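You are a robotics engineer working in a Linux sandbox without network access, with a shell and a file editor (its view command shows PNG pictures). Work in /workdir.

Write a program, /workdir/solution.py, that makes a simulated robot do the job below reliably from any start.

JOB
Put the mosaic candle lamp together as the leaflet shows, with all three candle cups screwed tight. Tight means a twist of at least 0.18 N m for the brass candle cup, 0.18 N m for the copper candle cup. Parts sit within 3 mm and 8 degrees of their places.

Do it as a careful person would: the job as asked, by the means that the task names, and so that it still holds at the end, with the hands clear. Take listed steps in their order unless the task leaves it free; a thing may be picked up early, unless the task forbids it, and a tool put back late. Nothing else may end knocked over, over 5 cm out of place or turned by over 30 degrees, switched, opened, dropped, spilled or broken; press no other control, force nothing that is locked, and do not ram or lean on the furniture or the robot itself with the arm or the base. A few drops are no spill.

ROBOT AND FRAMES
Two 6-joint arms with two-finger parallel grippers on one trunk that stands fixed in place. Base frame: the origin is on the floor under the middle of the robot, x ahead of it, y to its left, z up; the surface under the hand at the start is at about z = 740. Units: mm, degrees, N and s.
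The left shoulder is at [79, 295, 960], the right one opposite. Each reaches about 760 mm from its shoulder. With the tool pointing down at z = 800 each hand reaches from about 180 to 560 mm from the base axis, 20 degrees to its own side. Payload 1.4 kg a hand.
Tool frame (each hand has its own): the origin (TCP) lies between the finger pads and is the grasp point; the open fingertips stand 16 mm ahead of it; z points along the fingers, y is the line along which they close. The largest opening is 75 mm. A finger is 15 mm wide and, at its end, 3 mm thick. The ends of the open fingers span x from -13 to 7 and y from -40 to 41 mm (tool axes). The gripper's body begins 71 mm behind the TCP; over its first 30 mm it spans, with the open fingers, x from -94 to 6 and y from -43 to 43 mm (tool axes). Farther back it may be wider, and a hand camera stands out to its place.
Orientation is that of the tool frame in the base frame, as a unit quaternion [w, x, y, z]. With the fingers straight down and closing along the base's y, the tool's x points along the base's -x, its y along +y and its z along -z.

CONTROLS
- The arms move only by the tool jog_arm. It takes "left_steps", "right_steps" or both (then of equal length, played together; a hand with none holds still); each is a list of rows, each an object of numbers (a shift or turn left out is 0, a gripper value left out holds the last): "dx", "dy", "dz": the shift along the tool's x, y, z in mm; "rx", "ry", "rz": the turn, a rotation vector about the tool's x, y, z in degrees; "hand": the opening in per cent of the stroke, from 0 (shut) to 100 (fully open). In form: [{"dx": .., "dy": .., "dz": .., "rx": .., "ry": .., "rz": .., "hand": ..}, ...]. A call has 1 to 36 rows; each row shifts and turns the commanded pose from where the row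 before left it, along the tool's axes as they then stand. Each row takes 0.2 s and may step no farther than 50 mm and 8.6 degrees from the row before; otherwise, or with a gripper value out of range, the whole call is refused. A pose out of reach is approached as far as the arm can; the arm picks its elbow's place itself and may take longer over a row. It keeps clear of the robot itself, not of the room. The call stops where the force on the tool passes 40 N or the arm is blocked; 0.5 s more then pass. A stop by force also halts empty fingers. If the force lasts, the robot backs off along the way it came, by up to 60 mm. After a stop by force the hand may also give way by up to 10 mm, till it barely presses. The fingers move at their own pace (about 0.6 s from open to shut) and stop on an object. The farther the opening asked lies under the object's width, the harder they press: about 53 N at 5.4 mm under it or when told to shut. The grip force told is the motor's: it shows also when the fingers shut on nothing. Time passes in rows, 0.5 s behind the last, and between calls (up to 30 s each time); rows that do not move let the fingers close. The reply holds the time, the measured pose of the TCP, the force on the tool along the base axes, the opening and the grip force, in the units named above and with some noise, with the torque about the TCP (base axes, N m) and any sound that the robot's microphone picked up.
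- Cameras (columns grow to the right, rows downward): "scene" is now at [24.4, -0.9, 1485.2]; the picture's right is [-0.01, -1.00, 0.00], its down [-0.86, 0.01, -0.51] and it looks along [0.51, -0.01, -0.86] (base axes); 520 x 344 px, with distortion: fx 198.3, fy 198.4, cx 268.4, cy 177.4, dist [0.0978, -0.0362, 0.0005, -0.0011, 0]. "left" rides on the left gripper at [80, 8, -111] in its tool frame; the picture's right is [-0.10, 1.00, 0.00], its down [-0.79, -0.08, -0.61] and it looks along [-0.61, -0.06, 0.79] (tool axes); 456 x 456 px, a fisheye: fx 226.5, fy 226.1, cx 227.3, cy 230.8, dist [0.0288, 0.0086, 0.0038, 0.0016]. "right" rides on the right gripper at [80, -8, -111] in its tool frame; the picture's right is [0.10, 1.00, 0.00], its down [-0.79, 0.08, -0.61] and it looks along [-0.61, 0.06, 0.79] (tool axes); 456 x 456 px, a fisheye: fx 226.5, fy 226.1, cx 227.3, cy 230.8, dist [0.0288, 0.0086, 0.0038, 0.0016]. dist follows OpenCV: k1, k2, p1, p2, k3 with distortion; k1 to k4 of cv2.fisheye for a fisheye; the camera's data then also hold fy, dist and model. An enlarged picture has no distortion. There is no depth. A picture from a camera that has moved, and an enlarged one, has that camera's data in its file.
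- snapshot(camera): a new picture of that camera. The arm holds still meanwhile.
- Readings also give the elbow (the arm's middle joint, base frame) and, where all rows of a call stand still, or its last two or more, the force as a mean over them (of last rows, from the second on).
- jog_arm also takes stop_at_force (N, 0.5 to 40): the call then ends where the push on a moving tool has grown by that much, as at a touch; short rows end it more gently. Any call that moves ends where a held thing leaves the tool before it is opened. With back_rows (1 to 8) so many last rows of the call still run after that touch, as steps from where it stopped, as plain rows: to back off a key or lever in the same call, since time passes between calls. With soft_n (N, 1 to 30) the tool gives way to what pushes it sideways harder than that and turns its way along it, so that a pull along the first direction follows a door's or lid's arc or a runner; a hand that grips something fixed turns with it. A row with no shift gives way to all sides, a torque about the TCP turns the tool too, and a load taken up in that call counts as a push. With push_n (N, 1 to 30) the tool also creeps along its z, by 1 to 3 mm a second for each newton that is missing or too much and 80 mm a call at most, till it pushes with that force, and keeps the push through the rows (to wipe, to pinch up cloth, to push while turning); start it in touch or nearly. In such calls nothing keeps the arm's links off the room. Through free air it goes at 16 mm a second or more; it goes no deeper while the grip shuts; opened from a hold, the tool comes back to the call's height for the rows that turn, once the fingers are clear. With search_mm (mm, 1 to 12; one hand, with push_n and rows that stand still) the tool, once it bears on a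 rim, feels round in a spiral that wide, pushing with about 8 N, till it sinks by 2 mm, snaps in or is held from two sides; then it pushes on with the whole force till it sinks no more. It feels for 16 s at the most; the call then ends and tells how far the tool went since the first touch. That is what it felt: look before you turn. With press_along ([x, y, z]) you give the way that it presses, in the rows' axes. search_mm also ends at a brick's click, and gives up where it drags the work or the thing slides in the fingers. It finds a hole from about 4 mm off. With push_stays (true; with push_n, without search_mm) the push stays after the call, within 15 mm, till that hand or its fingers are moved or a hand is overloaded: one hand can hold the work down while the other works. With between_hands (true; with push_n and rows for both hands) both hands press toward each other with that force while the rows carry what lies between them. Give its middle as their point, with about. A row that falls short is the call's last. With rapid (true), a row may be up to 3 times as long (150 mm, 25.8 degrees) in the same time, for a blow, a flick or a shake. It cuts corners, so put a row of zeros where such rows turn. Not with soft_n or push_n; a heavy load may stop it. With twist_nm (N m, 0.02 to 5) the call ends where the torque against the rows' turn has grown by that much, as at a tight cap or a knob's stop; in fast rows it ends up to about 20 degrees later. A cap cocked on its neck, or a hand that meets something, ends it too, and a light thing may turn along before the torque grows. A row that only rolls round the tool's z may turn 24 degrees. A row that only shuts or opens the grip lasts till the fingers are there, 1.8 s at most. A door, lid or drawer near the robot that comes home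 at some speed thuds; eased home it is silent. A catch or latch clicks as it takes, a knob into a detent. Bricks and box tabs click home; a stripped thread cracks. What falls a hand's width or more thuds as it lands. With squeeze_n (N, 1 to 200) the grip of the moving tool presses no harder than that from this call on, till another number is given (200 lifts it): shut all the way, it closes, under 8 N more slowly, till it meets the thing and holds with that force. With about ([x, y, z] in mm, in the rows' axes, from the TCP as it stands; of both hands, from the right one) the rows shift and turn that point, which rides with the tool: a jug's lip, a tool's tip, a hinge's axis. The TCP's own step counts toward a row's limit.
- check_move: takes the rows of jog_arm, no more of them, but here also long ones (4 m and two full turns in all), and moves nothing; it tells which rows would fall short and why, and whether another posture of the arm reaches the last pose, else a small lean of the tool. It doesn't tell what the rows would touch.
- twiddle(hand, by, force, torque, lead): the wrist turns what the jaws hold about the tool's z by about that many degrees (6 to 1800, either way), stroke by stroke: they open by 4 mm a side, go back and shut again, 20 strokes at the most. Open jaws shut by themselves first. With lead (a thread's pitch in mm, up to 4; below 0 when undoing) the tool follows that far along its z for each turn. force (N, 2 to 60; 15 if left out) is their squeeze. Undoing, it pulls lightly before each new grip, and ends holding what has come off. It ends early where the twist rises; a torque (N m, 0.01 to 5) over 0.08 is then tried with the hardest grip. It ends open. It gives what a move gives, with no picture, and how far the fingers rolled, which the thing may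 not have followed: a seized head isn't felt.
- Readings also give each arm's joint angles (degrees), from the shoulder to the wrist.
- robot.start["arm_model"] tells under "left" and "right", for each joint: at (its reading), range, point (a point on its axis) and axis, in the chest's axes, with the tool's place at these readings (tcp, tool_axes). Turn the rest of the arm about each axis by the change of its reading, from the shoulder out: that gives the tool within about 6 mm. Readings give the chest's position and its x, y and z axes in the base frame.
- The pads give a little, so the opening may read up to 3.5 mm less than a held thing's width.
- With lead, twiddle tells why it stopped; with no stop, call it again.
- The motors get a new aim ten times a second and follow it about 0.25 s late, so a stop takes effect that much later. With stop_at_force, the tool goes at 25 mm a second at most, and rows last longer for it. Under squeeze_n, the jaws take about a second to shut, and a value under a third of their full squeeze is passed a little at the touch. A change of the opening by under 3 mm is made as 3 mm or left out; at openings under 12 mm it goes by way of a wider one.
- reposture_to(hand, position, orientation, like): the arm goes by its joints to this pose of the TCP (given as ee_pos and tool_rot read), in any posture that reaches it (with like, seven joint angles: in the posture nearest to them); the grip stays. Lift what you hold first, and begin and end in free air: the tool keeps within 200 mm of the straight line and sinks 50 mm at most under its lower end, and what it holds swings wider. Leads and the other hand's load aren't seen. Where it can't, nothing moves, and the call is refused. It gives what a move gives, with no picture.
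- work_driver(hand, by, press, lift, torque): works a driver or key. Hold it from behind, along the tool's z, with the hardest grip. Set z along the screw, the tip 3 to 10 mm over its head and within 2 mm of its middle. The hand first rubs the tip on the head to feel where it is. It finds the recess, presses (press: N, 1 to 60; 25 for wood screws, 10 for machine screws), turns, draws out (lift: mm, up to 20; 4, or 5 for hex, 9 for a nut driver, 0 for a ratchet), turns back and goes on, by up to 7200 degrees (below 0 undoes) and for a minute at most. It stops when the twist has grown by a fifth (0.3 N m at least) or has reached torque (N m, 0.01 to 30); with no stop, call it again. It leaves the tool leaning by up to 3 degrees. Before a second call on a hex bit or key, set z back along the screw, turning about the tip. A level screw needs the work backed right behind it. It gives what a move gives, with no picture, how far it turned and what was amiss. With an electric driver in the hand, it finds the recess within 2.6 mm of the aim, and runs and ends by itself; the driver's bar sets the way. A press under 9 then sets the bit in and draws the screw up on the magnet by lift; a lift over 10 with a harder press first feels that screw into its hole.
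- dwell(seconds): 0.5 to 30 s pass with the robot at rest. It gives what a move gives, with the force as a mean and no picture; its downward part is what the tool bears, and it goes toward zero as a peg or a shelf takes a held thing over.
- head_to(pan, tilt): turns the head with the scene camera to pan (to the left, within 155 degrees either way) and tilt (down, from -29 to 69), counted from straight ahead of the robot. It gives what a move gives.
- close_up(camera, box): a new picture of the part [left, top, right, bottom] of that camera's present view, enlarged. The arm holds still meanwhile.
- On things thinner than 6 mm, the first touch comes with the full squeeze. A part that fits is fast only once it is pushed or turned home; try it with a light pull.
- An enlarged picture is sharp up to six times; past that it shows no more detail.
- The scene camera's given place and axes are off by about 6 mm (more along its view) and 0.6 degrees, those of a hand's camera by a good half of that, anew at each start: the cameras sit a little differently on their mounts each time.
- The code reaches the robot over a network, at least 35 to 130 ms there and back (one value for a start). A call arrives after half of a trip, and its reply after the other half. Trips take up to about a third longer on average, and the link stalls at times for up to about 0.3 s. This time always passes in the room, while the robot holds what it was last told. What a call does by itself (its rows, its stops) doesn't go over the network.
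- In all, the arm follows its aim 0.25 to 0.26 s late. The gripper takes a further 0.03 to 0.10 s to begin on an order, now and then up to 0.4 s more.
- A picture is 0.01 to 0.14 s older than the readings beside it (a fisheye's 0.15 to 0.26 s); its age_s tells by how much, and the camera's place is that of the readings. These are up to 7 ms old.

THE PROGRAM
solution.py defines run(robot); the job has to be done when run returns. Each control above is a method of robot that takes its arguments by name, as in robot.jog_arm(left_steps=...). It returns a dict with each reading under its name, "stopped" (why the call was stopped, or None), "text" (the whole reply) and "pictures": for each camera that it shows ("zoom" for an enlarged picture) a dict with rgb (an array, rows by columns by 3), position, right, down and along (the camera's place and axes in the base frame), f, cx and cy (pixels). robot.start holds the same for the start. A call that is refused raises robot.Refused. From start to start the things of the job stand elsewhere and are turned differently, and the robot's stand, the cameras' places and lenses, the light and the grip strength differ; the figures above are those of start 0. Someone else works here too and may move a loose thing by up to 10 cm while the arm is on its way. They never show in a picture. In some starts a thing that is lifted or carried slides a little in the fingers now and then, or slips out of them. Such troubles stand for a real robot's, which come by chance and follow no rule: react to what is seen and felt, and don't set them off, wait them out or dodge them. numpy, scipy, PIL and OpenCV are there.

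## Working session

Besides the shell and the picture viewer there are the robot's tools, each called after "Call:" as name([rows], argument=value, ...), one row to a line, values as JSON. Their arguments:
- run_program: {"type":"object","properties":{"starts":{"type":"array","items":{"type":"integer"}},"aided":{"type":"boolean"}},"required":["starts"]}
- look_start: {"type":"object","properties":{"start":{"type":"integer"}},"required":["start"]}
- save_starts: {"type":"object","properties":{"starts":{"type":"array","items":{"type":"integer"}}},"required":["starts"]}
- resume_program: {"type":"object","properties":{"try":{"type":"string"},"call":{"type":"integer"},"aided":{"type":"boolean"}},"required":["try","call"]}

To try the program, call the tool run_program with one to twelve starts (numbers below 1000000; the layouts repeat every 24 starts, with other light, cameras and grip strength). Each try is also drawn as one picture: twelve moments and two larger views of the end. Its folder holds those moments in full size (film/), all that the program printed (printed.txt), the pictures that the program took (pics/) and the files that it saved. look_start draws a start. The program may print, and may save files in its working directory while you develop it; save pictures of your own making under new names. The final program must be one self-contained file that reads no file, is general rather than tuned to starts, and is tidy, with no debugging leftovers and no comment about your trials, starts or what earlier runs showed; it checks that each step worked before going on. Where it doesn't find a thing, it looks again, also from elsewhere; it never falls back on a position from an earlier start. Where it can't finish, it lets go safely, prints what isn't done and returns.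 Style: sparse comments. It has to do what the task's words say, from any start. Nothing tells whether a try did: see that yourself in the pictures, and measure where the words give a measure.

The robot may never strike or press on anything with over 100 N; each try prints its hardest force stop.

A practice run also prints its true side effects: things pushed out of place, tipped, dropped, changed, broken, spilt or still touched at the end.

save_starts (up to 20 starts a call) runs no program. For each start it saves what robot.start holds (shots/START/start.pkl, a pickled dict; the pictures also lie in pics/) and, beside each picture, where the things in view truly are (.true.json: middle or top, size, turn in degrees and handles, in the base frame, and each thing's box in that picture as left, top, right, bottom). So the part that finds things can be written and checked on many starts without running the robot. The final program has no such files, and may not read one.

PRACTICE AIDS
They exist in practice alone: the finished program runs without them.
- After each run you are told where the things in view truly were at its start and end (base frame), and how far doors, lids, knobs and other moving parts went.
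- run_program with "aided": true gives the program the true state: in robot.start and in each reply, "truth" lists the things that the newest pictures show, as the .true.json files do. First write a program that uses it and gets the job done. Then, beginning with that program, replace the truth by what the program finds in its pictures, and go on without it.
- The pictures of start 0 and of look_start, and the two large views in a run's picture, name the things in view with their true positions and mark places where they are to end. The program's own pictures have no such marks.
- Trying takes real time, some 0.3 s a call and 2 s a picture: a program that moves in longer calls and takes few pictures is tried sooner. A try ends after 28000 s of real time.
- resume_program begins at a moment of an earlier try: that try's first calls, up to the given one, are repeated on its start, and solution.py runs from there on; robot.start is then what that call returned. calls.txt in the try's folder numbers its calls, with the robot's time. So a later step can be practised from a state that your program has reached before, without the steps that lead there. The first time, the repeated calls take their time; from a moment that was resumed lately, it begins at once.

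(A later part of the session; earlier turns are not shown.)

View /tmp/a.png

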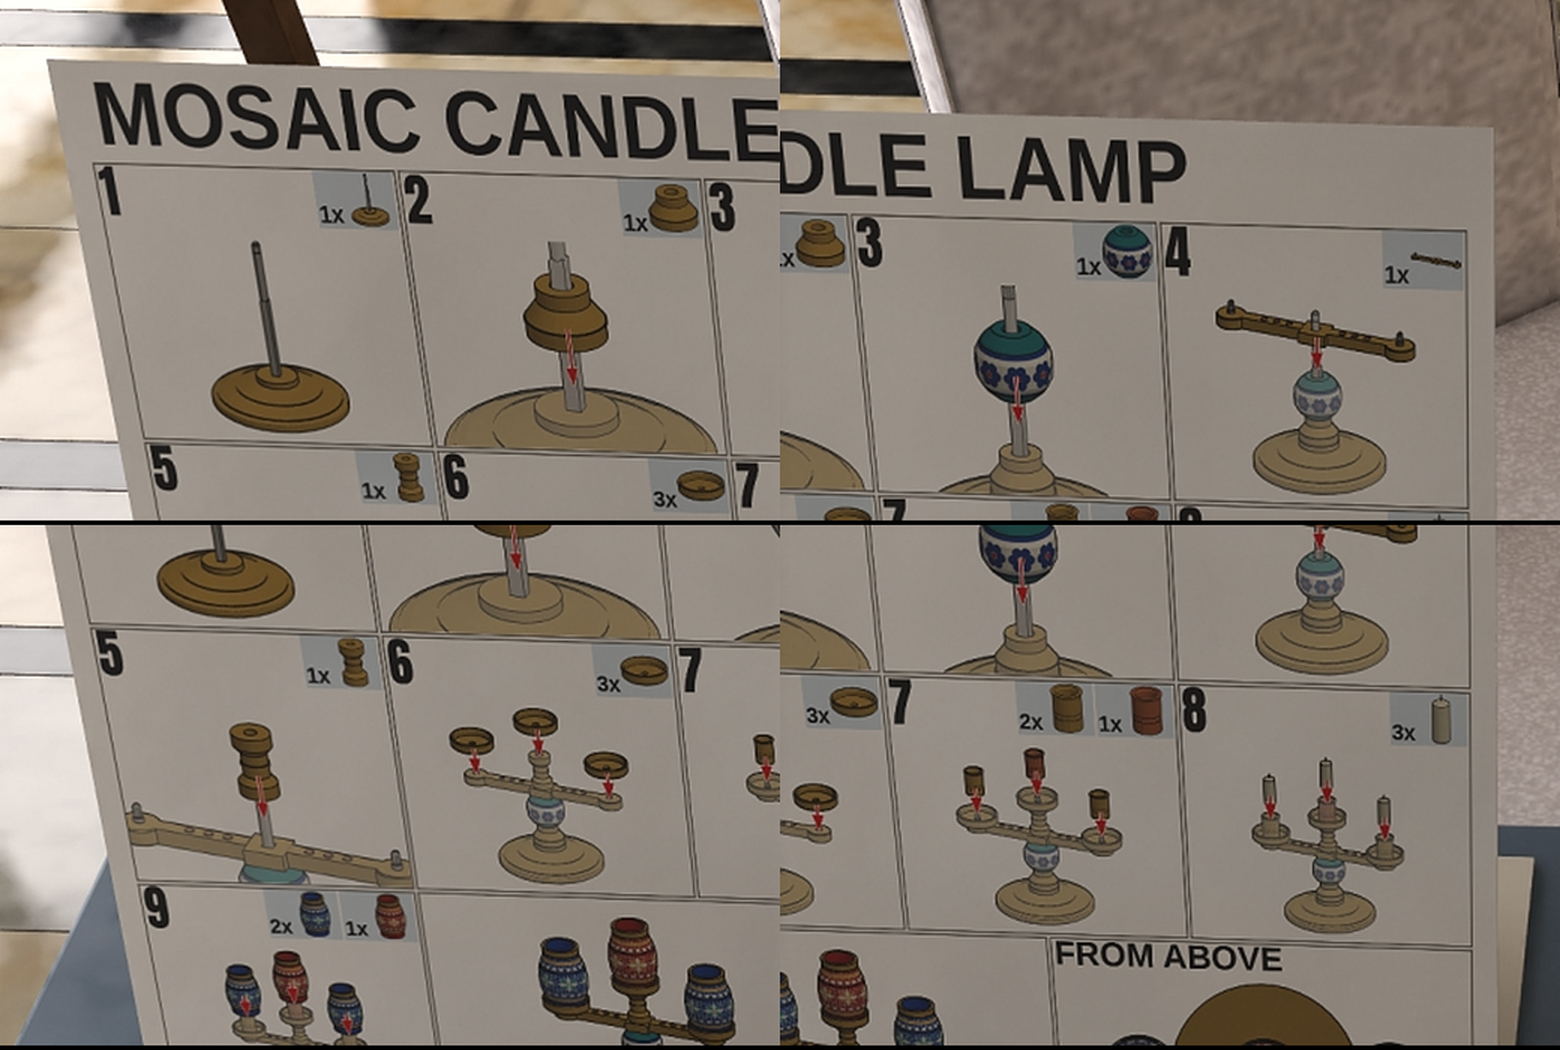

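```bash
cd /workdir; cat > /tmp/t.py <<'E'
import json,glob,pickle
for s in range(20):
    th={}
    for c in ('scene','left','right'):
        for t in json.load(open(f'shots/{s}/pics/000_{c}.true.json'))['things']:
            th[(t['name'],tuple(t['centre']))]=t
    d=pickle.load(open(f'shots/{s}/start.pkl','rb'))
    print('---',s,len(th),d['left_ee_pos'],d['right_ee_pos'],d['chest position'],d['head pan, tilt'], d['pictures']['scene']['f'], d['pictures']['left']['f'])
    print('; '.join(f"{k[0]} {int(k[1][0])},{int(k[1][1])},{int(k[1][2])} {t['size'][0]:.0f}x{t['size'][1]:.0f}x{t['size'][2]:.0f} y{t['yaw']:.0f} t{t['tilt']}" for k,t in sorted(th.items())))
E
python3 /tmp/t.py
```

```text
--- 0 16 [366.3, 213.1, 963.9] [307.1, -132.3, 990.0] [0.1, 0.0, 960.0] [-0.8, 59.4] 198.3 226.5
arm bar 638,380,752 222x32x25 y91 t0; blue mosaic shade 577,-92,780 60x57x80 y2 t0; blue mosaic shade 693,-252,780 60x57x80 y-42 t0; brass bell 315,102,753 42x42x26 y-36 t0; brass candle cup 672,-86,754 28x28x34 y140 t88; brass candle cup 673,-160,754 28x28x34 y72 t88; brass column 314,-72,762 28x28x45 y-115 t0; drip pan 262,261,746 60x60x13 y96 t0; drip pan 412,447,746 60x60x13 y72 t0; drip pan 567,275,746 60x60x13 y-1 t0; lamp foot 551,66,826 144x144x173 y158 t0; painted ball 444,223,762 50x50x44 y76 t0; red mosaic shade 491,-124,780 60x57x80 y-101 t0; short candle 382,-320,761 18x18x43 y63 t0; short candle 414,-78,761 18x18x43 y-155 t0; short candle 423,157,761 18x18x43 y-99 t0
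--- 1 16 [302.1, 383.4, 962.1] [268.3, -290.3, 963.4] [-0.2, -0.2, 960.0] [1.7, 54.2] 199.4 226.5
arm bar 547,-4,752 222x32x25 y-161 t0; blue mosaic shade 333,-77,780 60x57x80 y-178 t0; blue mosaic shade 660,-363,780 60x57x80 y51 t0; brass bell 382,365,753 42x42x26 y95 t0; brass candle cup 489,-408,754 28x28x34 y119 t88; brass candle cup 531,-314,754 28x28x34 y137 t88; brass column 503,-190,762 28x28x45 y169 t0; drip pan 420,148,746 60x60x13 y-40 t0; drip pan 536,304,746 60x60x13 y9 t0; drip pan 571,206,746 60x60x13 y-105 t0; lamp foot 688,-194,826 144x144x173 y-141 t0; painted ball 362,16,762 50x50x44 y30 t0; red mosaic shade 549,-479,780 60x57x80 y-175 t0; short candle 477,-248,761 18x18x43 y-159 t0; short candle 489,-509,761 18x18x43 y160 t0; short candle 656,87,761 18x18x43 y-127 t0
--- 2 16 [320.4, 99.9, 962.8] [304.5, -252.7, 962.5] [-0.0, 0.1, 960.0] [2.1, 56.9] 249.4 226.5
arm bar 720,-1,752 222x32x25 y-165 t0; blue mosaic shade 343,-157,780 60x57x80 y-125 t0; blue mosaic shade 540,-201,780 60x57x80 y1 t0; brass bell 505,331,753 42x42x26 y-79 t0; brass candle cup 382,-49,754 28x28x34 y16 t88; brass candle cup 735,-125,754 28x28x34 y39 t88; brass column 709,90,762 28x28x45 y-47 t0; drip pan 309,12,746 60x60x13 y-165 t0; drip pan 453,428,746 60x60x13 y7 t0; drip pan 555,182,746 60x60x13 y157 t0; lamp foot 500,30,826 144x144x173 y-90 t0; painted ball 394,214,762 50x50x44 y-8 t0; red mosaic shade 614,-110,780 60x57x80 y75 t0; short candle 333,-57,761 18x18x43 y-169 t0; short candle 475,-345,761 18x18x43 y-171 t0; short candle 600,-310,761 18x18x43 y74 t0
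--- 3 16 [271.6, 443.1, 963.3] [347.1, -186.7, 964.1] [-0.1, -0.1, 959.9] [1.1, 60.3] 246.0 226.5
arm bar 420,420,752 222x32x25 y169 t0; blue mosaic shade 511,-233,780 60x57x80 y-2 t0; blue mosaic shade 686,-25,780 60x57x80 y2 t0; brass bell 394,-120,753 42x42x26 y3 t0; brass candle cup 474,-143,754 28x28x34 y-166 t88; brass candle cup 634,45,754 28x28x34 y88 t88; brass column 503,-72,762 28x28x45 y-124 t0; drip pan 447,292,746 60x60x13 y169 t0; drip pan 550,303,746 60x60x13 y-149 t0; drip pan 643,308,746 60x60x13 y176 t0; lamp foot 365,64,826 144x144x173 y-66 t0; painted ball 577,135,762 50x50x44 y-16 t0; red mosaic shade 273,-326,780 60x57x80 y-57 t0; short candle 445,-370,761 18x18x43 y-3 t0; short candle 495,27,761 18x18x43 y-115 t0; short candle 649,-326,761 18x18x43 y-90 t0
--- 4 16 [284.9, 426.5, 963.5] [288.3, -168.5, 989.9] [-0.1, -0.1, 960.2] [10.3, 60.6] 264.0 226.5
arm bar 710,36,752 222x32x25 y-79 t0; blue mosaic shade 287,23,780 60x57x80 y14 t0; blue mosaic shade 552,-259,780 60x57x80 y-91 t0; brass bell 286,381,753 42x42x26 y-37 t0; brass candle cup 389,-215,754 28x28x34 y-69 t88; brass candle cup 637,39,754 28x28x34 y118 t88; brass column 431,185,762 28x28x45 y-44 t0; drip pan 225,135,746 60x60x13 y104 t0; drip pan 420,457,746 60x60x13 y-134 t0; drip pan 598,448,746 60x60x13 y-12 t0; lamp foot 475,-76,826 144x144x173 y7 t0; painted ball 568,309,762 50x50x44 y-14 t0; red mosaic shade 781,-153,780 60x57x80 y-112 t0; short candle 371,87,761 18x18x43 y34 t0; short candle 406,-321,761 18x18x43 y-51 t0; short candle 594,-22,761 18x18x43 y44 t0
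--- 5 16 [271.4, 439.7, 961.0] [244.3, -478.9, 987.8] [-0.0, 0.2, 960.0] [15.6, 64.4] 217.3 226.5
arm bar 633,232,752 222x32x25 y-99 t0; blue mosaic shade 287,-23,780 60x57x80 y101 t0; blue mosaic shade 605,-402,780 60x57x80 y60 t0; brass bell 494,-38,753 42x42x26 y51 t0; brass candle cup 461,-196,754 28x28x34 y167 t88; brass candle cup 511,-316,754 28x28x34 y18 t88; brass column 663,65,762 28x28x45 y-56 t0; drip pan 325,289,746 60x60x13 y123 t0; drip pan 439,449,746 60x60x13 y-52 t0; drip pan 531,98,746 60x60x13 y149 t0; lamp foot 643,-83,826 144x144x173 y140 t0; painted ball 503,214,762 50x50x44 y129 t0; red mosaic shade 317,-204,780 60x57x80 y174 t0; short candle 410,-246,761 18x18x43 y7 t0; short candle 436,176,761 18x18x43 y73 t0; short candle 491,-141,761 18x18x43 y91 t0
--- 6 16 [281.2, 426.8, 963.3] [232.5, -490.9, 1017.1] [-0.3, 0.1, 959.9] [5.8, 55.9] 243.3 226.5
arm bar 256,271,752 222x32x25 y114 t0; blue mosaic shade 653,-181,780 60x57x80 y141 t0; blue mosaic shade 662,-458,780 60x57x80 y9 t0; brass bell 335,-97,753 42x42x26 y-1 t0; brass candle cup 269,-378,754 28x28x34 y-22 t88; brass candle cup 568,-202,754 28x28x34 y-76 t88; brass column 444,364,762 28x28x45 y-109 t0; drip pan 500,263,746 60x60x13 y-177 t0; drip pan 594,143,746 60x60x13 y-33 t0; drip pan 595,281,746 60x60x13 y-49 t0; lamp foot 486,-92,826 144x144x173 y1 t0; painted ball 451,141,762 50x50x44 y-153 t0; red mosaic shade 477,-233,780 60x57x80 y-103 t0; short candle 405,-313,761 18x18x43 y113 t0; short candle 479,28,761 18x18x43 y-6 t0; short candle 746,-141,761 18x18x43 y73 t0
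--- 7 16 [308.3, 129.9, 989.9] [248.8, -113.5, 1024.3] [0.0, -0.0, 960.0] [10.7, 58.5] 235.5 226.5
arm bar 634,291,752 222x32x25 y-86 t0; blue mosaic shade 306,-125,780 60x57x80 y51 t0; blue mosaic shade 731,-167,780 60x57x80 y-2 t0; brass bell 315,121,753 42x42x26 y-108 t0; brass candle cup 446,119,754 28x28x34 y114 t88; brass candle cup 548,-188,754 28x28x34 y95 t88; brass column 438,-63,762 28x28x45 y173 t0; drip pan 333,412,746 60x60x13 y179 t0; drip pan 513,452,746 60x60x13 y16 t0; drip pan 528,315,746 60x60x13 y10 t0; lamp foot 608,53,826 144x144x173 y92 t0; painted ball 412,220,762 50x50x44 y43 t0; red mosaic shade 624,-310,780 60x57x80 y-129 t0; short candle 409,-20,761 18x18x43 y152 t0; short candle 518,-245,761 18x18x43 y134 t0; short candle 727,-59,761 18x18x43 y37 t0
--- 8 16 [283.1, 428.9, 962.8] [349.2, -184.9, 964.0] [-0.0, -0.1, 959.9] [-7.3, 59.6] 267.6 226.5
arm bar 641,314,752 222x32x25 y-94 t0; blue mosaic shade 283,-60,780 60x57x80 y-46 t0; blue mosaic shade 406,-220,780 60x57x80 y-130 t0; brass bell 422,-31,753 42x42x26 y-153 t0; brass candle cup 406,109,754 28x28x34 y8 t88; brass candle cup 495,-498,754 28x28x34 y-32 t88; brass column 444,195,762 28x28x45 y-169 t0; drip pan 309,150,746 60x60x13 y175 t0; drip pan 437,339,746 60x60x13 y-122 t0; drip pan 549,172,746 60x60x13 y-111 t0; lamp foot 686,-13,826 144x144x173 y-16 t0; painted ball 543,51,762 50x50x44 y-175 t0; red mosaic shade 387,-345,780 60x57x80 y179 t0; short candle 444,50,761 18x18x43 y-67 t0; short candle 517,-380,761 18x18x43 y-1 t0; short candle 561,-101,761 18x18x43 y57 t0
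--- 9 16 [316.5, 106.6, 986.2] [241.7, -477.6, 1020.7] [-0.2, 0.1, 960.1] [22.0, 52.0] 246.7 226.5
arm bar 534,197,752 222x32x25 y169 t0; blue mosaic shade 727,-356,780 60x57x80 y-49 t0; blue mosaic shade 727,59,780 60x57x80 y43 t0; brass bell 442,-106,753 42x42x26 y-115 t0; brass candle cup 356,-28,754 28x28x34 y-167 t88; brass candle cup 629,-165,754 28x28x34 y43 t88; brass column 615,-22,762 28x28x45 y72 t0; drip pan 350,216,746 60x60x13 y-129 t0; drip pan 395,459,746 60x60x13 y17 t0; drip pan 566,322,746 60x60x13 y-29 t0; lamp foot 502,68,826 144x144x173 y-92 t0; painted ball 311,68,762 50x50x44 y147 t0; red mosaic shade 704,-55,780 60x57x80 y-66 t0; short candle 384,-197,761 18x18x43 y-85 t0; short candle 576,-201,761 18x18x43 y-102 t0; short candle 651,-258,761 18x18x43 y-99 t0
--- 10 16 [252.8, 102.5, 1022.5] [297.3, -150.6, 1015.5] [-0.1, 0.1, 959.9] [-3.8, 59.2] 249.3 226.5
arm bar 546,409,752 222x32x25 y-33 t0; blue mosaic shade 570,-225,780 60x57x80 y83 t0; blue mosaic shade 577,-118,780 60x57x80 y11 t0; brass bell 391,26,753 42x42x26 y73 t0; brass candle cup 492,-293,754 28x28x34 y-62 t88; brass candle cup 650,-213,754 28x28x34 y122 t88; brass column 643,185,762 28x28x45 y26 t0; drip pan 302,27,746 60x60x13 y-174 t0; drip pan 320,319,746 60x60x13 y151 t0; drip pan 667,83,746 60x60x13 y-28 t0; lamp foot 507,37,826 144x144x173 y-90 t0; painted ball 525,210,762 50x50x44 y-29 t0; red mosaic shade 509,-456,780 60x57x80 y6 t0; short candle 382,-51,761 18x18x43 y77 t0; short candle 477,-178,761 18x18x43 y12 t0; short candle 723,10,761 18x18x43 y-120 t0
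--- 11 16 [308.7, 128.0, 1004.1] [309.9, -123.8, 964.1] [0.1, 0.1, 960.1] [17.0, 58.3] 212.9 226.5
arm bar 642,320,752 222x32x25 y-98 t0; blue mosaic shade 320,28,780 60x57x80 y93 t0; blue mosaic shade 431,56,780 60x57x80 y155 t0; brass bell 282,163,753 42x42x26 y-60 t0; brass candle cup 508,-175,754 28x28x34 y-93 t88; brass candle cup 508,-103,754 28x28x34 y0 t88; brass column 367,559,762 28x28x45 y-134 t0; drip pan 478,265,746 60x60x13 y11 t0; drip pan 535,472,746 60x60x13 y-68 t0; drip pan 550,365,746 60x60x13 y35 t0; lamp foot 683,82,826 144x144x173 y162 t0; painted ball 445,365,762 50x50x44 y-90 t0; red mosaic shade 599,-240,780 60x57x80 y-122 t0; short candle 374,-208,761 18x18x43 y-105 t0; short candle 390,220,761 18x18x43 y17 t0; short candle 570,-329,761 18x18x43 y-83 t0
--- 12 16 [264.3, 76.6, 1010.2] [347.4, -187.2, 963.6] [0.1, 0.0, 960.0] [0.9, 58.7] 225.0 226.5
arm bar 657,146,752 222x32x25 y-93 t0; blue mosaic shade 564,-469,780 60x57x80 y95 t0; blue mosaic shade 718,-166,780 60x57x80 y100 t0; brass bell 313,-78,753 42x42x26 y78 t0; brass candle cup 488,-154,754 28x28x34 y175 t88; brass candle cup 570,-195,754 28x28x34 y16 t88; brass column 604,39,762 28x28x45 y170 t0; drip pan 337,185,746 60x60x13 y119 t0; drip pan 440,393,746 60x60x13 y-97 t0; drip pan 478,153,746 60x60x13 y142 t0; lamp foot 468,-16,826 144x144x173 y-172 t0; painted ball 465,241,762 50x50x44 y11 t0; red mosaic shade 713,-326,780 60x57x80 y91 t0; short candle 296,-231,761 18x18x43 y1 t0; short candle 422,-235,761 18x18x43 y27 t0; short candle 627,-117,761 18x18x43 y40 t0
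--- 13 16 [304.2, 138.6, 1017.0] [312.9, -117.0, 987.8] [-0.0, 0.1, 960.1] [-7.9, 60.7] 200.5 226.5
arm bar 577,235,752 222x32x25 y-91 t0; blue mosaic shade 626,-123,780 60x57x80 y131 t0; blue mosaic shade 746,110,780 60x57x80 y-9 t0; brass bell 637,71,753 42x42x26 y-96 t0; brass candle cup 289,-102,754 28x28x34 y-100 t88; brass candle cup 514,-278,754 28x28x34 y-140 t88; brass column 382,188,762 28x28x45 y35 t0; drip pan 346,336,746 60x60x13 y-77 t0; drip pan 550,-24,746 60x60x13 y-63 t0; drip pan 558,465,746 60x60x13 y-15 t0; lamp foot 348,58,826 144x144x173 y21 t0; painted ball 481,258,762 50x50x44 y-154 t0; red mosaic shade 392,-373,780 60x57x80 y-126 t0; short candle 527,-183,761 18x18x43 y17 t0; short candle 562,-224,761 18x18x43 y154 t0; short candle 628,-2,761 18x18x43 y-47 t0
--- 14 16 [301.7, 386.0, 961.3] [274.0, -284.9, 997.8] [0.1, 0.0, 960.0] [-4.2, 55.6] 260.4 226.5
arm bar 638,89,752 222x32x25 y-102 t0; blue mosaic shade 434,-474,780 60x57x80 y-16 t0; blue mosaic shade 641,-170,780 60x57x80 y-161 t0; brass bell 299,82,753 42x42x26 y-116 t0; brass candle cup 344,-385,754 28x28x34 y146 t88; brass candle cup 534,68,754 28x28x34 y119 t88; brass column 445,57,762 28x28x45 y-75 t0; drip pan 290,217,746 60x60x13 y-100 t0; drip pan 423,328,746 60x60x13 y-110 t0; drip pan 504,166,746 60x60x13 y70 t0; lamp foot 477,-85,826 144x144x173 y-77 t0; painted ball 554,325,762 50x50x44 y-111 t0; red mosaic shade 648,-314,780 60x57x80 y-61 t0; short candle 413,-310,761 18x18x43 y-37 t0; short candle 467,-199,761 18x18x43 y-55 t0; short candle 718,-263,761 18x18x43 y-104 t0
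--- 15 16 [267.8, 62.4, 996.8] [325.8, -223.5, 1006.6] [-0.0, -0.1, 960.0] [-6.8, 58.0] 212.8 226.5
arm bar 531,184,752 222x32x25 y-93 t0; blue mosaic shade 627,-251,780 60x57x80 y-179 t0; blue mosaic shade 708,-164,780 60x57x80 y11 t0; brass bell 452,87,753 42x42x26 y113 t0; brass candle cup 375,-193,754 28x28x34 y-173 t88; brass candle cup 558,-291,754 28x28x34 y42 t88; brass column 529,-175,762 28x28x45 y98 t0; drip pan 314,260,746 60x60x13 y3 t0; drip pan 574,374,746 60x60x13 y-157 t0; drip pan 694,-70,746 60x60x13 y-52 t0; lamp foot 550,-70,826 144x144x173 y-90 t0; painted ball 416,181,762 50x50x44 y-80 t0; red mosaic shade 621,-444,780 60x57x80 y-139 t0; short candle 387,-17,761 18x18x43 y-144 t0; short candle 431,-122,761 18x18x43 y138 t0; short candle 460,-435,761 18x18x43 y-9 t0
--- 16 16 [286.1, 420.4, 985.3] [344.4, -192.6, 964.2] [-0.0, -0.2, 959.9] [-8.6, 61.6] 259.3 226.5
arm bar 633,307,752 222x32x25 y-98 t0; blue mosaic shade 491,-444,780 60x57x80 y-112 t0; blue mosaic shade 667,-291,780 60x57x80 y-164 t0; brass bell 508,230,753 42x42x26 y59 t0; brass candle cup 556,-317,754 28x28x34 y107 t88; brass candle cup 724,-99,754 28x28x34 y76 t88; brass column 615,99,762 28x28x45 y62 t0; drip pan 388,296,746 60x60x13 y-156 t0; drip pan 435,103,746 60x60x13 y170 t0; drip pan 531,354,746 60x60x13 y-99 t0; lamp foot 366,-59,826 144x144x173 y-74 t0; painted ball 410,190,762 50x50x44 y-134 t0; red mosaic shade 439,-264,780 60x57x80 y93 t0; short candle 288,-207,761 18x18x43 y-8 t0; short candle 472,-179,761 18x18x43 y41 t0; short candle 638,-132,761 18x18x43 y-172 t0
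--- 17 16 [297.5, 397.9, 960.7] [321.7, -229.5, 962.8] [0.1, 0.0, 960.0] [-11.2, 64.4] 264.6 226.5
arm bar 633,172,752 222x32x25 y-100 t0; blue mosaic shade 568,-278,780 60x57x80 y-10 t0; blue mosaic shade 724,-63,780 60x57x80 y-125 t0; brass bell 375,22,753 42x42x26 y-63 t0; brass candle cup 330,-201,754 28x28x34 y-20 t88; brass candle cup 360,-134,754 28x28x34 y-150 t88; brass column 610,-38,762 28x28x45 y-20 t0; drip pan 245,184,746 60x60x13 y-18 t0; drip pan 395,188,746 60x60x13 y33 t0; drip pan 545,353,746 60x60x13 y-14 t0; lamp foot 500,-74,826 144x144x173 y-93 t0; painted ball 500,92,762 50x50x44 y-41 t0; red mosaic shade 517,-418,780 60x57x80 y-62 t0; short candle 447,-239,761 18x18x43 y-25 t0; short candle 512,-530,761 18x18x43 y-173 t0; short candle 609,-178,761 18x18x43 y159 t0
--- 18 16 [309.4, 124.6, 1007.8] [265.2, -453.9, 1006.0] [0.1, -0.0, 959.9] [0.5, 58.1] 225.7 226.5
arm bar 542,297,752 222x32x25 y-109 t0; blue mosaic shade 464,-419,780 60x57x80 y26 t0; blue mosaic shade 616,-90,780 60x57x80 y-58 t0; brass bell 529,-83,753 42x42x26 y-80 t0; brass candle cup 264,-279,754 28x28x34 y-136 t88; brass candle cup 393,-193,754 28x28x34 y135 t88; brass column 547,55,762 28x28x45 y-174 t0; drip pan 274,342,746 60x60x13 y-91 t0; drip pan 326,225,746 60x60x13 y169 t0; drip pan 678,100,746 60x60x13 y-174 t0; lamp foot 382,-8,826 144x144x173 y-101 t0; painted ball 405,461,762 50x50x44 y-101 t0; red mosaic shade 700,-194,780 60x57x80 y55 t0; short candle 416,107,761 18x18x43 y-147 t0; short candle 485,130,761 18x18x43 y17 t0; short candle 518,-229,761 18x18x43 y-88 t0
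--- 19 16 [289.0, 413.0, 962.5] [308.4, -246.8, 989.0] [-0.1, -0.0, 960.1] [4.0, 54.0] 217.5 226.5
arm bar 660,199,752 222x32x25 y-84 t0; blue mosaic shade 310,-19,780 60x57x80 y-165 t0; blue mosaic shade 520,-102,780 60x57x80 y-66 t0; brass bell 552,353,753 42x42x26 y42 t0; brass candle cup 405,-238,754 28x28x34 y160 t88; brass candle cup 539,-319,754 28x28x34 y-158 t88; brass column 402,25,762 28x28x45 y3 t0; drip pan 392,316,746 60x60x13 y61 t0; drip pan 440,114,746 60x60x13 y167 t0; drip pan 544,15,746 60x60x13 y-108 t0; lamp foot 660,-173,826 144x144x173 y3 t0; painted ball 479,219,762 50x50x44 y-69 t0; red mosaic shade 445,-312,780 60x57x80 y-162 t0; short candle 380,-48,761 18x18x43 y65 t0; short candle 423,-44,761 18x18x43 y-39 t0; short candle 611,-323,761 18x18x43 y-93 t0
```

```bash
cd /workdir; python3 -c "
from PIL import Image
import pickle
W=Image.new('RGB',(520*4,344*5))
for s in range(20):
    d=pickle.load(open(f'shots/{s}/start.pkl','rb'))
    W.paste(Image.fromarray(d['pictures']['scene']['rgb']),((s%4)*520,(s//4)*344))
W.save('/tmp/a.png')
W=Image.new('RGB',(456*5,456*4))
for s in range(20):
    d=pickle.load(open(f'shots/{s}/start.pkl','rb'))
    W.paste(Image.fromarray(d['pictures']['right']['rgb']),((s%5)*456,(s//5)*456))
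W.save('/tmp/b.png')
"
```

```text
(no output)
```

View /tmp/a.png

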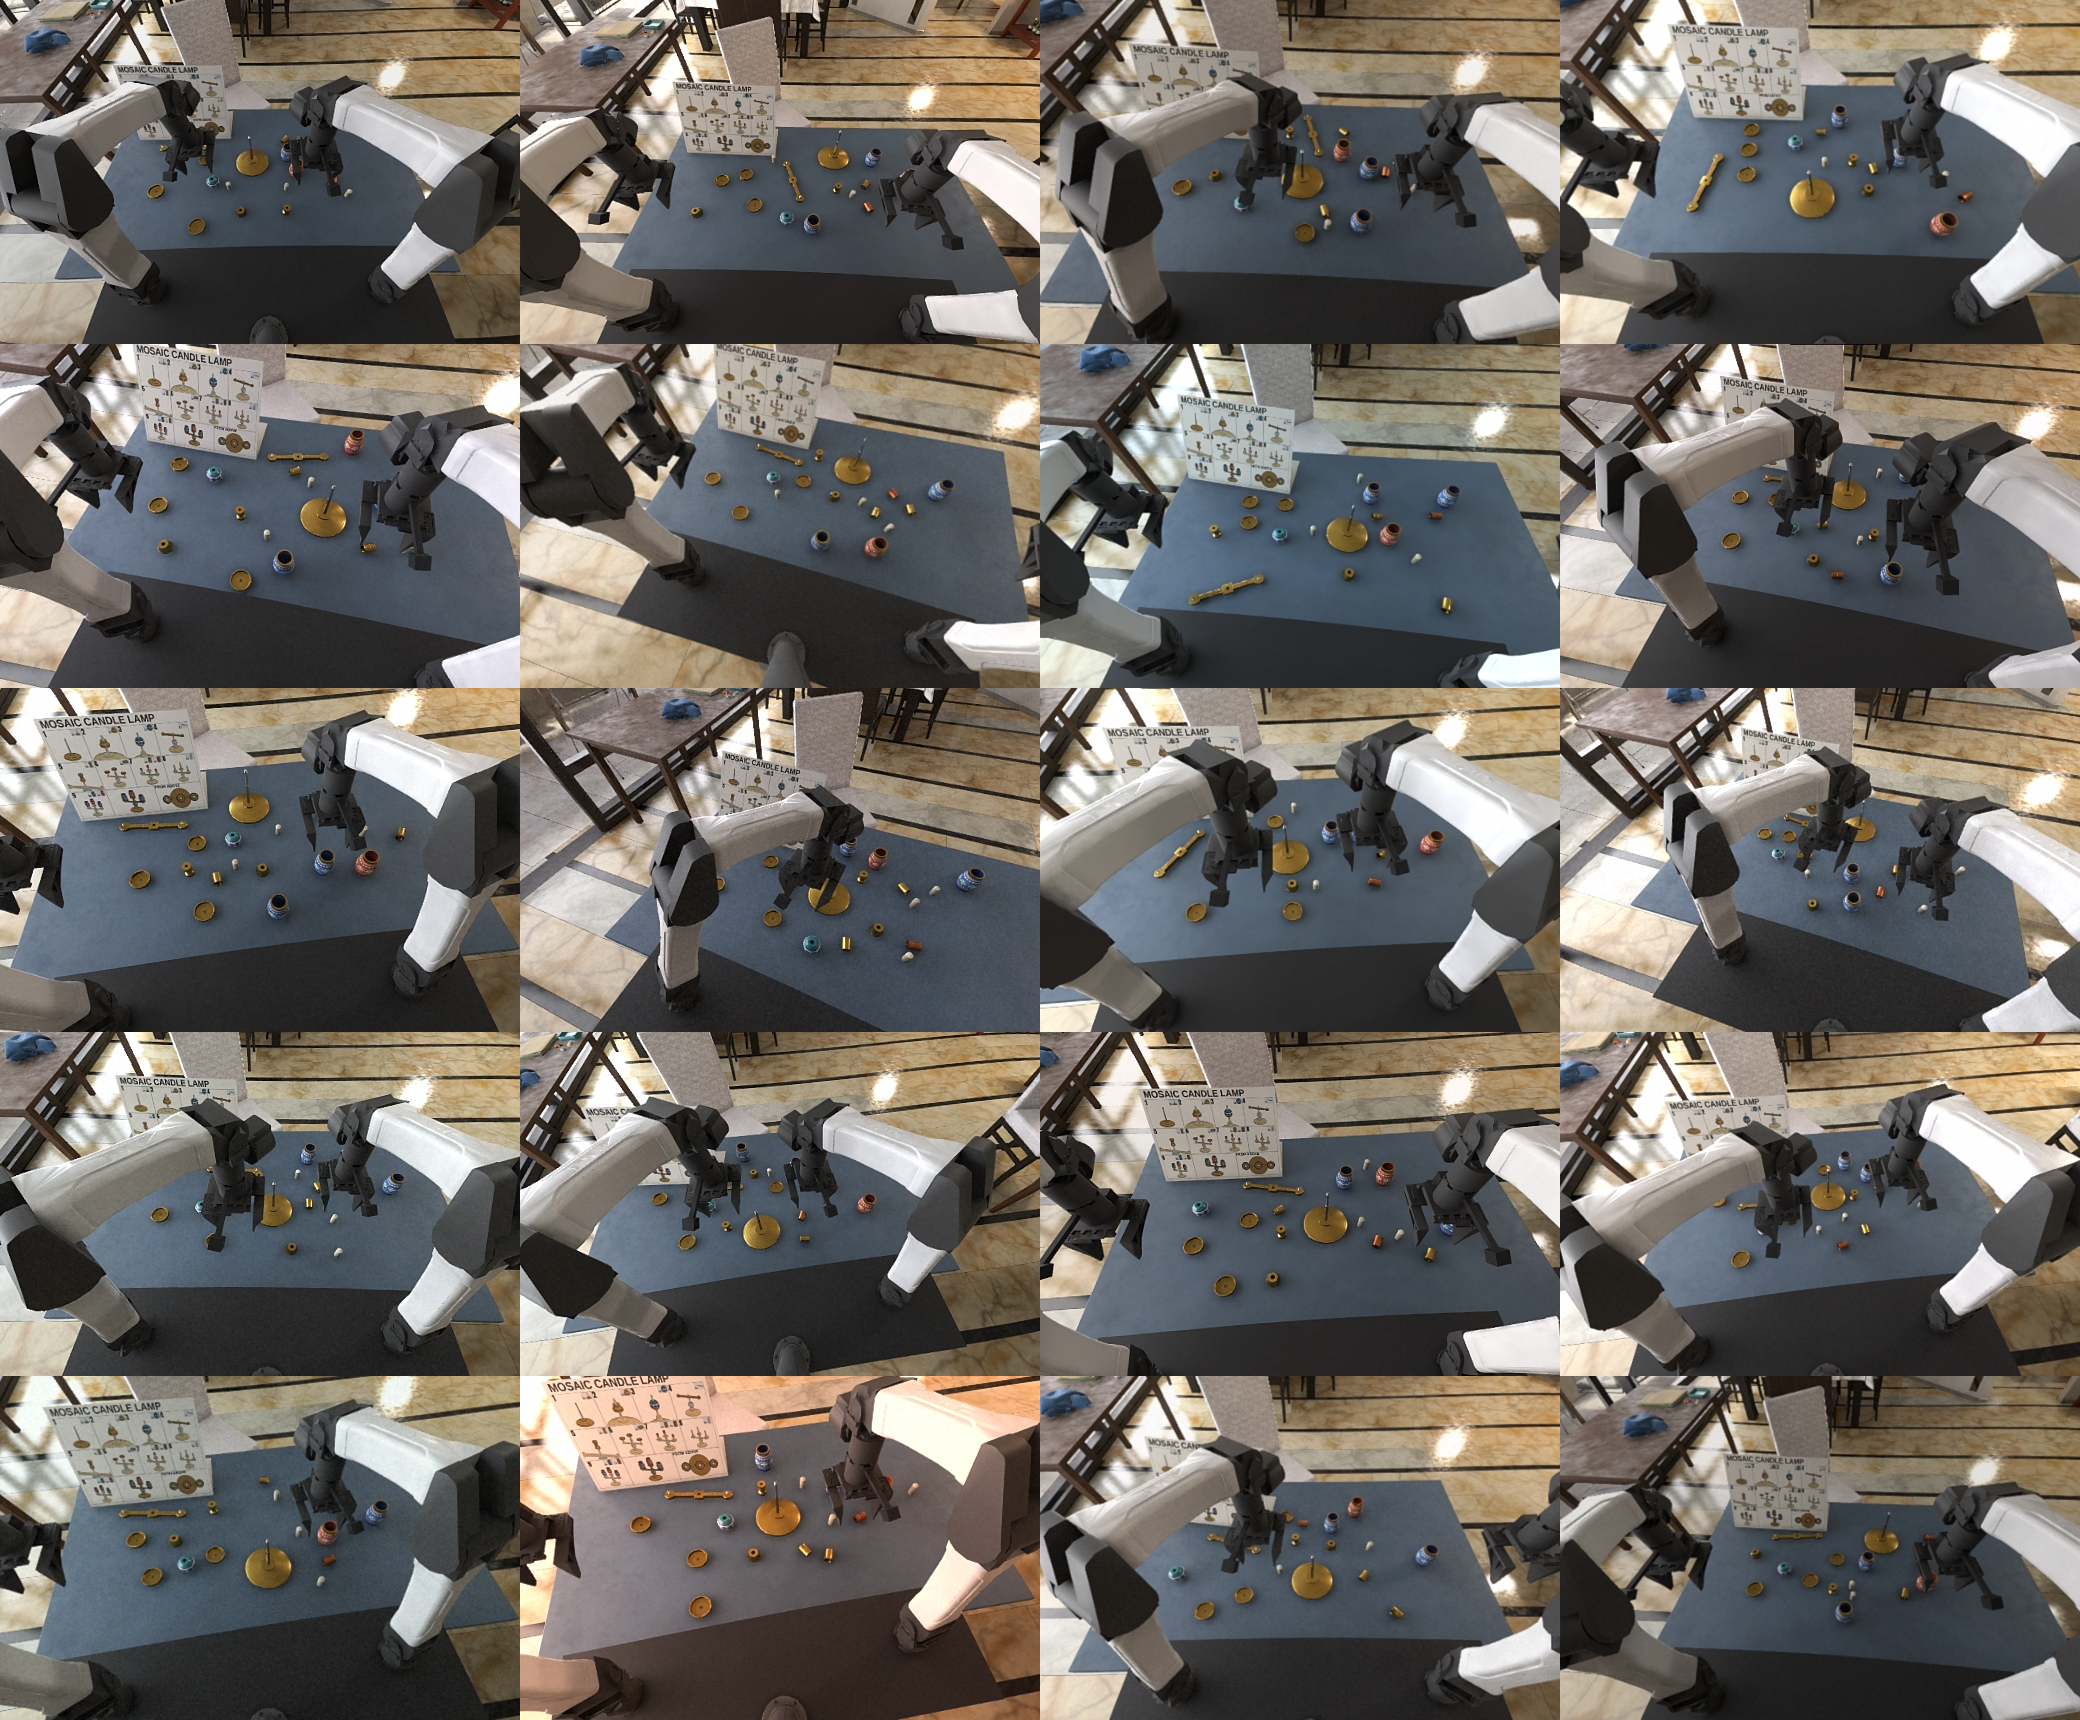

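View /tmp/b.png

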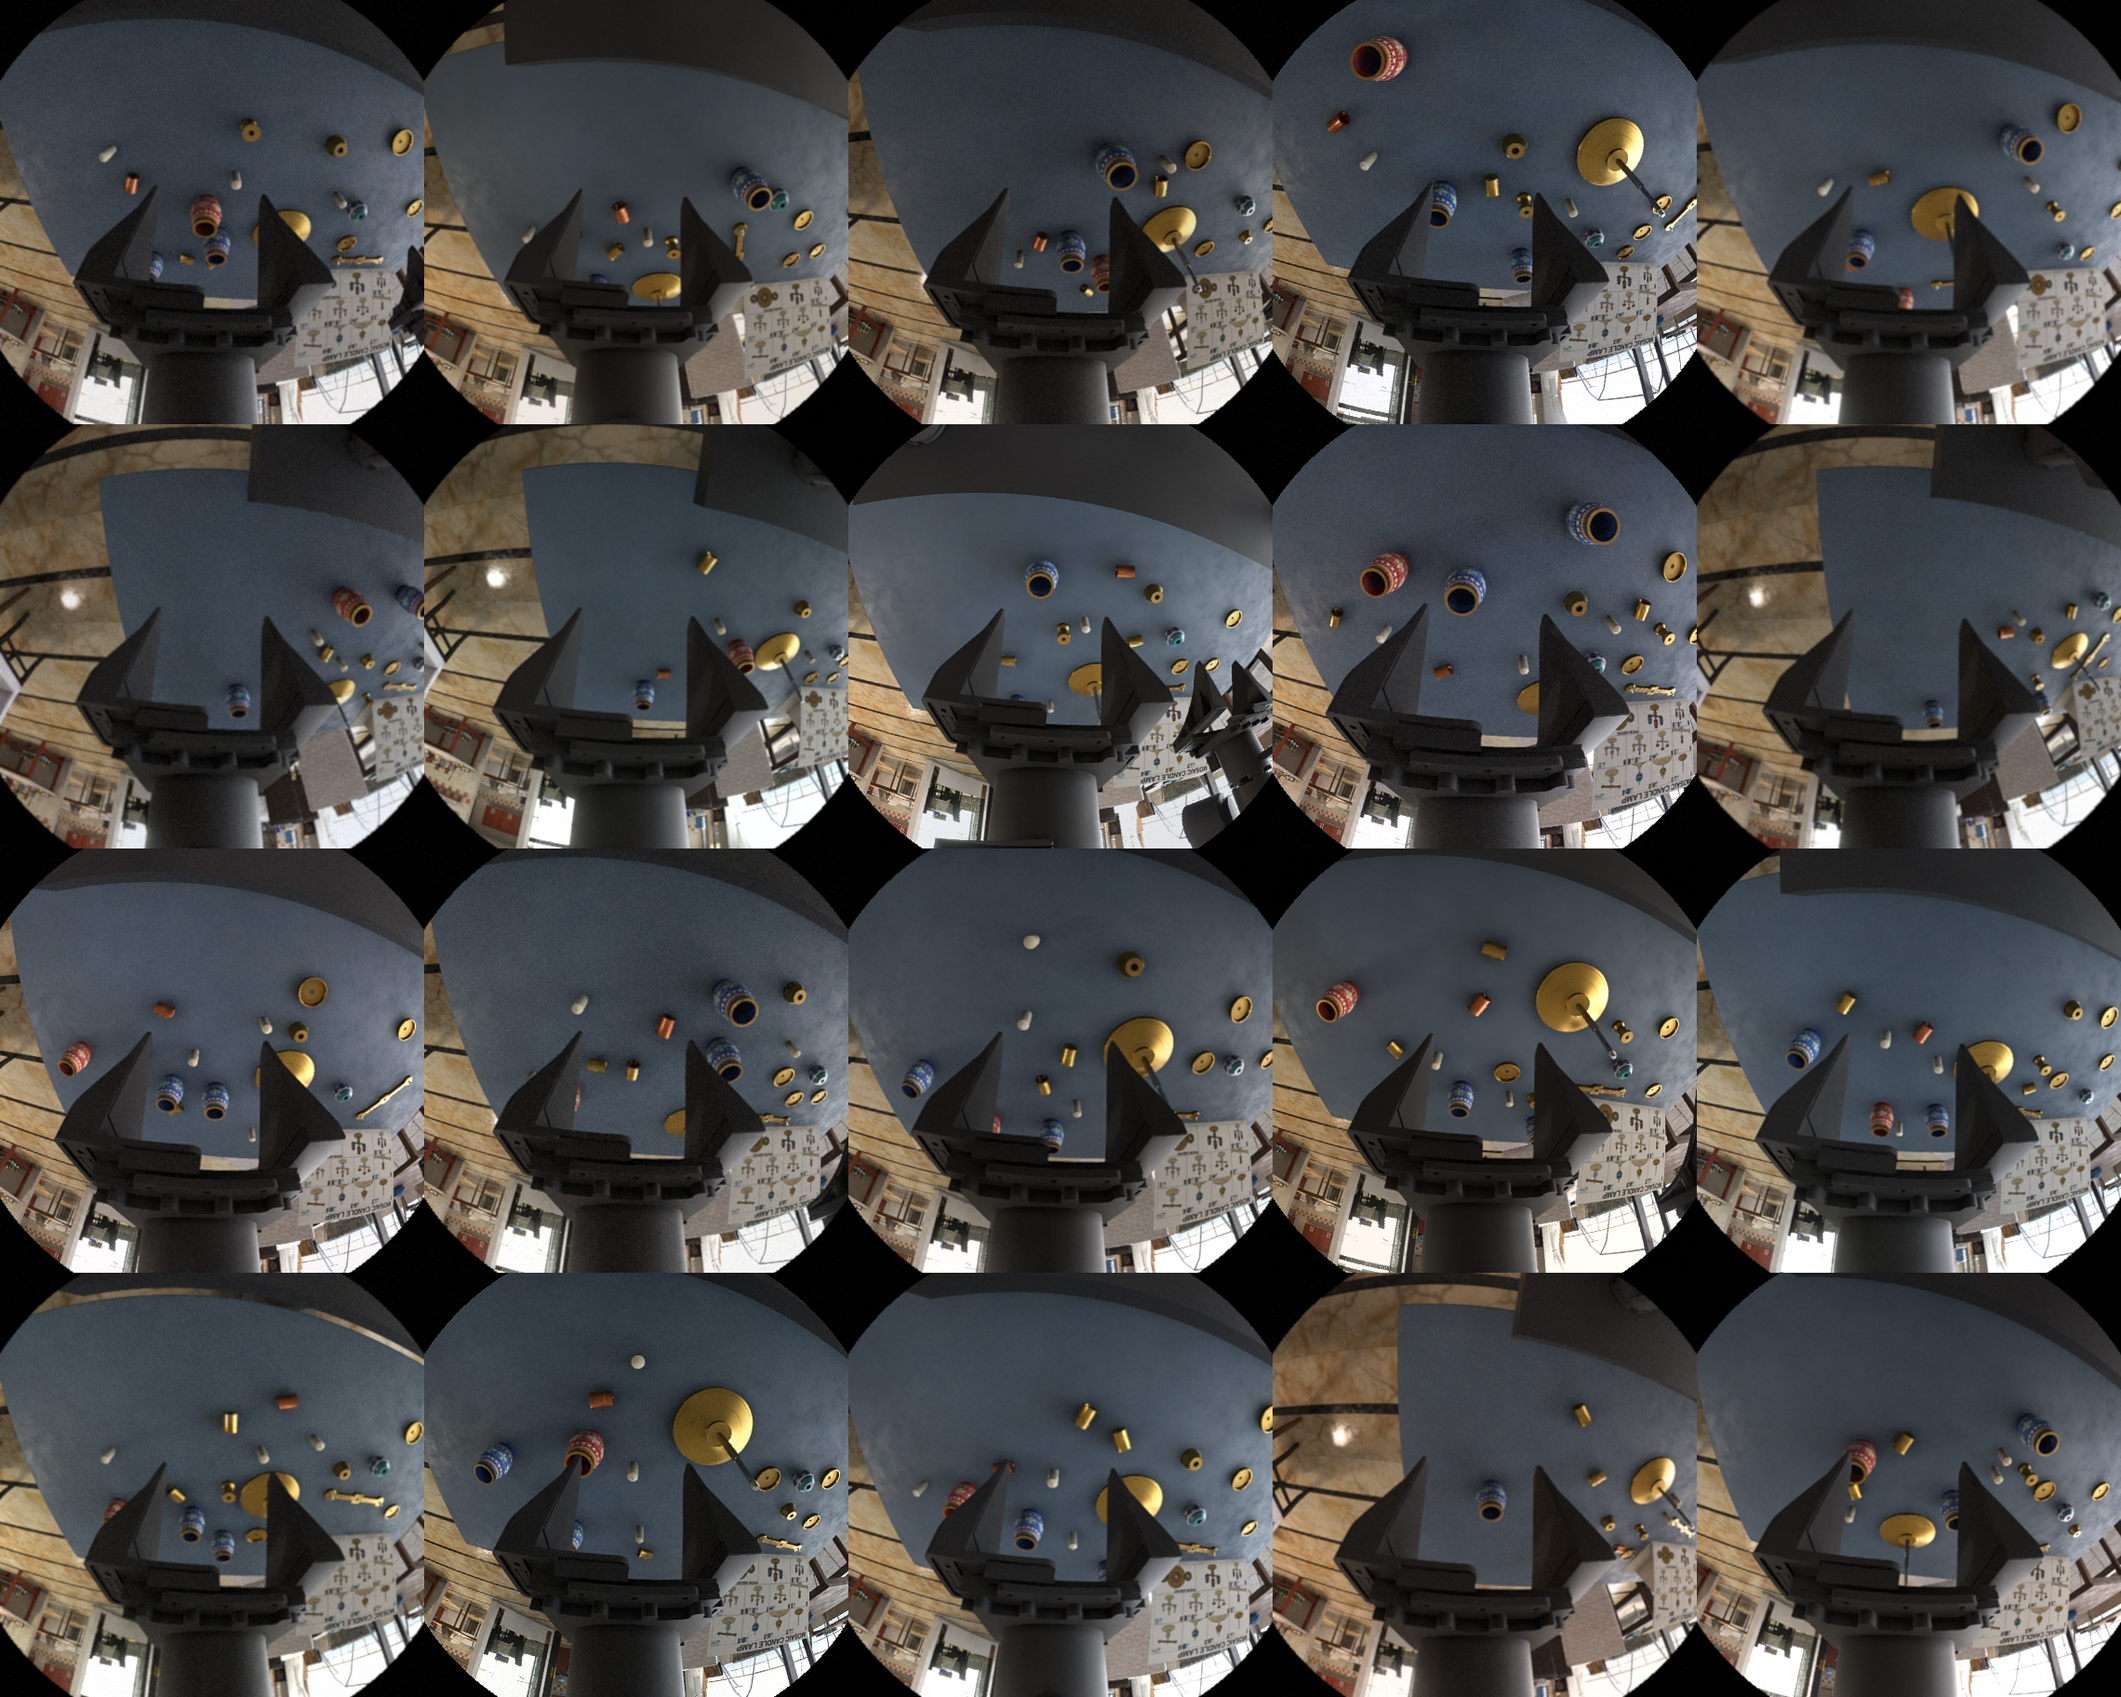

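```bash
cd /workdir; cat > /tmp/t.py <<'E'
import pickle,numpy as np
from scipy.spatial.transform import Rotation as Ro
np.set_printoptions(precision=3,suppress=True,linewidth=150)
for s in range(4):
    d=pickle.load(open(f'shots/{s}/start.pkl','rb'))
    for h in ('left','right'):
        m=d['arm_model'][h]
        P=np.array(m['point']);A=np.array(m['axis']);q=np.array(m['at'])
        # move to reference config
        ref=np.array([0,0,0,90,0,90,0.])
        tcp=np.array(m['tcp']);R=np.array(m['tool_axes']).T
        for j in range(7):
            if j==2: continue
            r=Ro.from_rotvec(A[j]/np.linalg.norm(A[j])*np.radians(ref[j]-q[j]))
            for k in range(j+1,7):
                P[k]=P[j]+r.apply(P[k]-P[j]);A[k]=r.apply(A[k])
            tcp=P[j]+r.apply(tcp-P[j]);R=r.as_matrix()@R
        print(s,h);print(np.c_[P,A][[0,1,3,4,5,6]]);print(tcp,R.T.ravel())
E
python3 /tmp/t.py
```

```text
0 left
[[ 60.    300.    -40.9     0.      0.     -1.   ]
 [ 79.985 299.963   0.      0.      1.      0.   ]
 [ 80.028 299.954 264.022   0.      1.      0.   ]
 [325.007 299.962 323.998   0.      1.     -0.   ]
 [398.992 300.007 363.513  -0.     -0.      1.   ]
 [434.311 299.996 323.991  -1.      0.     -0.   ]]
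[565.287 299.948 280.01 ] [ 0. -0. -1.  0.  1. -0.  1. -0.  0.]
0 right
[[  60.    -300.     -40.9      0.       0.       1.   ]
 [  79.982 -299.944   -0.       0.       1.       0.   ]
 [  79.99  -299.966  264.002    0.       1.       0.   ]
 [ 324.984 -299.995  323.936    0.       1.       0.   ]
 [ 398.976 -300.072  363.482   -0.       0.      -1.   ]
 [ 434.288 -299.982  323.954    1.      -0.      -0.   ]]
[ 565.236 -300.041  279.992] [-0. -0. -1.  0.  1.  0.  1. -0. -0.]
1 left
[[ 60.    300.    -40.9     0.      0.     -1.   ]
 [ 79.972 299.977   0.     -0.      1.      0.   ]
 [ 79.966 300.019 264.014  -0.      1.      0.   ]
 [324.982 300.014 324.016  -0.      1.      0.   ]
 [398.993 299.985 363.558  -0.     -0.      1.   ]
 [434.289 300.001 324.046  -1.     -0.     -0.   ]]
[565.23  300.001 280.021] [ 0.  0. -1.  0.  1. -0.  1.  0.  0.]
1 right
[[  60.    -300.     -40.9      0.       0.       1.   ]
 [  80.012 -300.005    0.       0.       1.       0.   ]
 [  80.045 -299.99   263.983    0.       1.       0.   ]
 [ 324.982 -299.954  324.026    0.       1.      -0.   ]
 [ 399.011 -299.962  363.524   -0.       0.      -1.   ]
 [ 434.284 -299.996  324.003    1.      -0.      -0.   ]]
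[ 565.343 -300.017  280.074] [ 0.  0. -1.  0.  1.  0.  1. -0. -0.]
2 left
[[ 60.    300.    -40.9     0.      0.     -1.   ]
 [ 80.052 299.986  -0.      0.      1.      0.   ]
 [ 80.015 299.938 263.942   0.      1.     -0.   ]
 [325.021 300.02  324.      0.      1.     -0.   ]
 [399.078 300.018 363.489   0.     -0.      1.   ]
 [434.324 299.971 323.988  -1.      0.      0.   ]]
[565.312 299.949 279.935] [-0. -0. -1.  0.  1.  0.  1. -0. -0.]
2 right
[[  60.    -300.     -40.9      0.       0.       1.   ]
 [  79.958 -300.015   -0.       0.       1.       0.   ]
 [  79.995 -299.948  264.018    0.       1.       0.   ]
 [ 325.049 -299.959  324.018    0.       1.       0.   ]
 [ 399.105 -299.992  363.457   -0.       0.      -1.   ]
 [ 434.351 -300.045  323.936    1.      -0.      -0.   ]]
[ 565.408 -300.07   279.903] [-0. -0. -1.  0.  1.  0.  1. -0. -0.]
3 left
[[ 60.    300.    -40.9     0.      0.     -1.   ]
 [ 80.008 299.989   0.      0.      1.      0.   ]
 [ 80.04  299.952 263.994   0.      1.     -0.   ]
 [324.952 299.963 324.011   0.      1.     -0.   ]
 [399.038 300.006 363.519   0.     -0.      1.   ]
 [434.254 299.994 324.02   -1.      0.      0.   ]]
[565.263 300.017 280.032] [-0.  0. -1.  0.  1.  0.  1. -0. -0.]
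3 right
[[  60.    -300.     -40.9      0.       0.       1.   ]
 [  79.986 -299.966   -0.       0.       1.       0.   ]
 [  79.981 -299.971  263.949    0.       1.      -0.   ]
 [ 324.997 -299.968  324.057    0.       1.      -0.   ]
 [ 399.033 -300.054  363.549   -0.       0.      -1.   ]
 [ 434.299 -300.015  324.009    1.      -0.      -0.   ]]
[ 565.317 -300.056  280.055] [ 0.  0. -1. -0.  1.  0.  1. -0. -0.]
```

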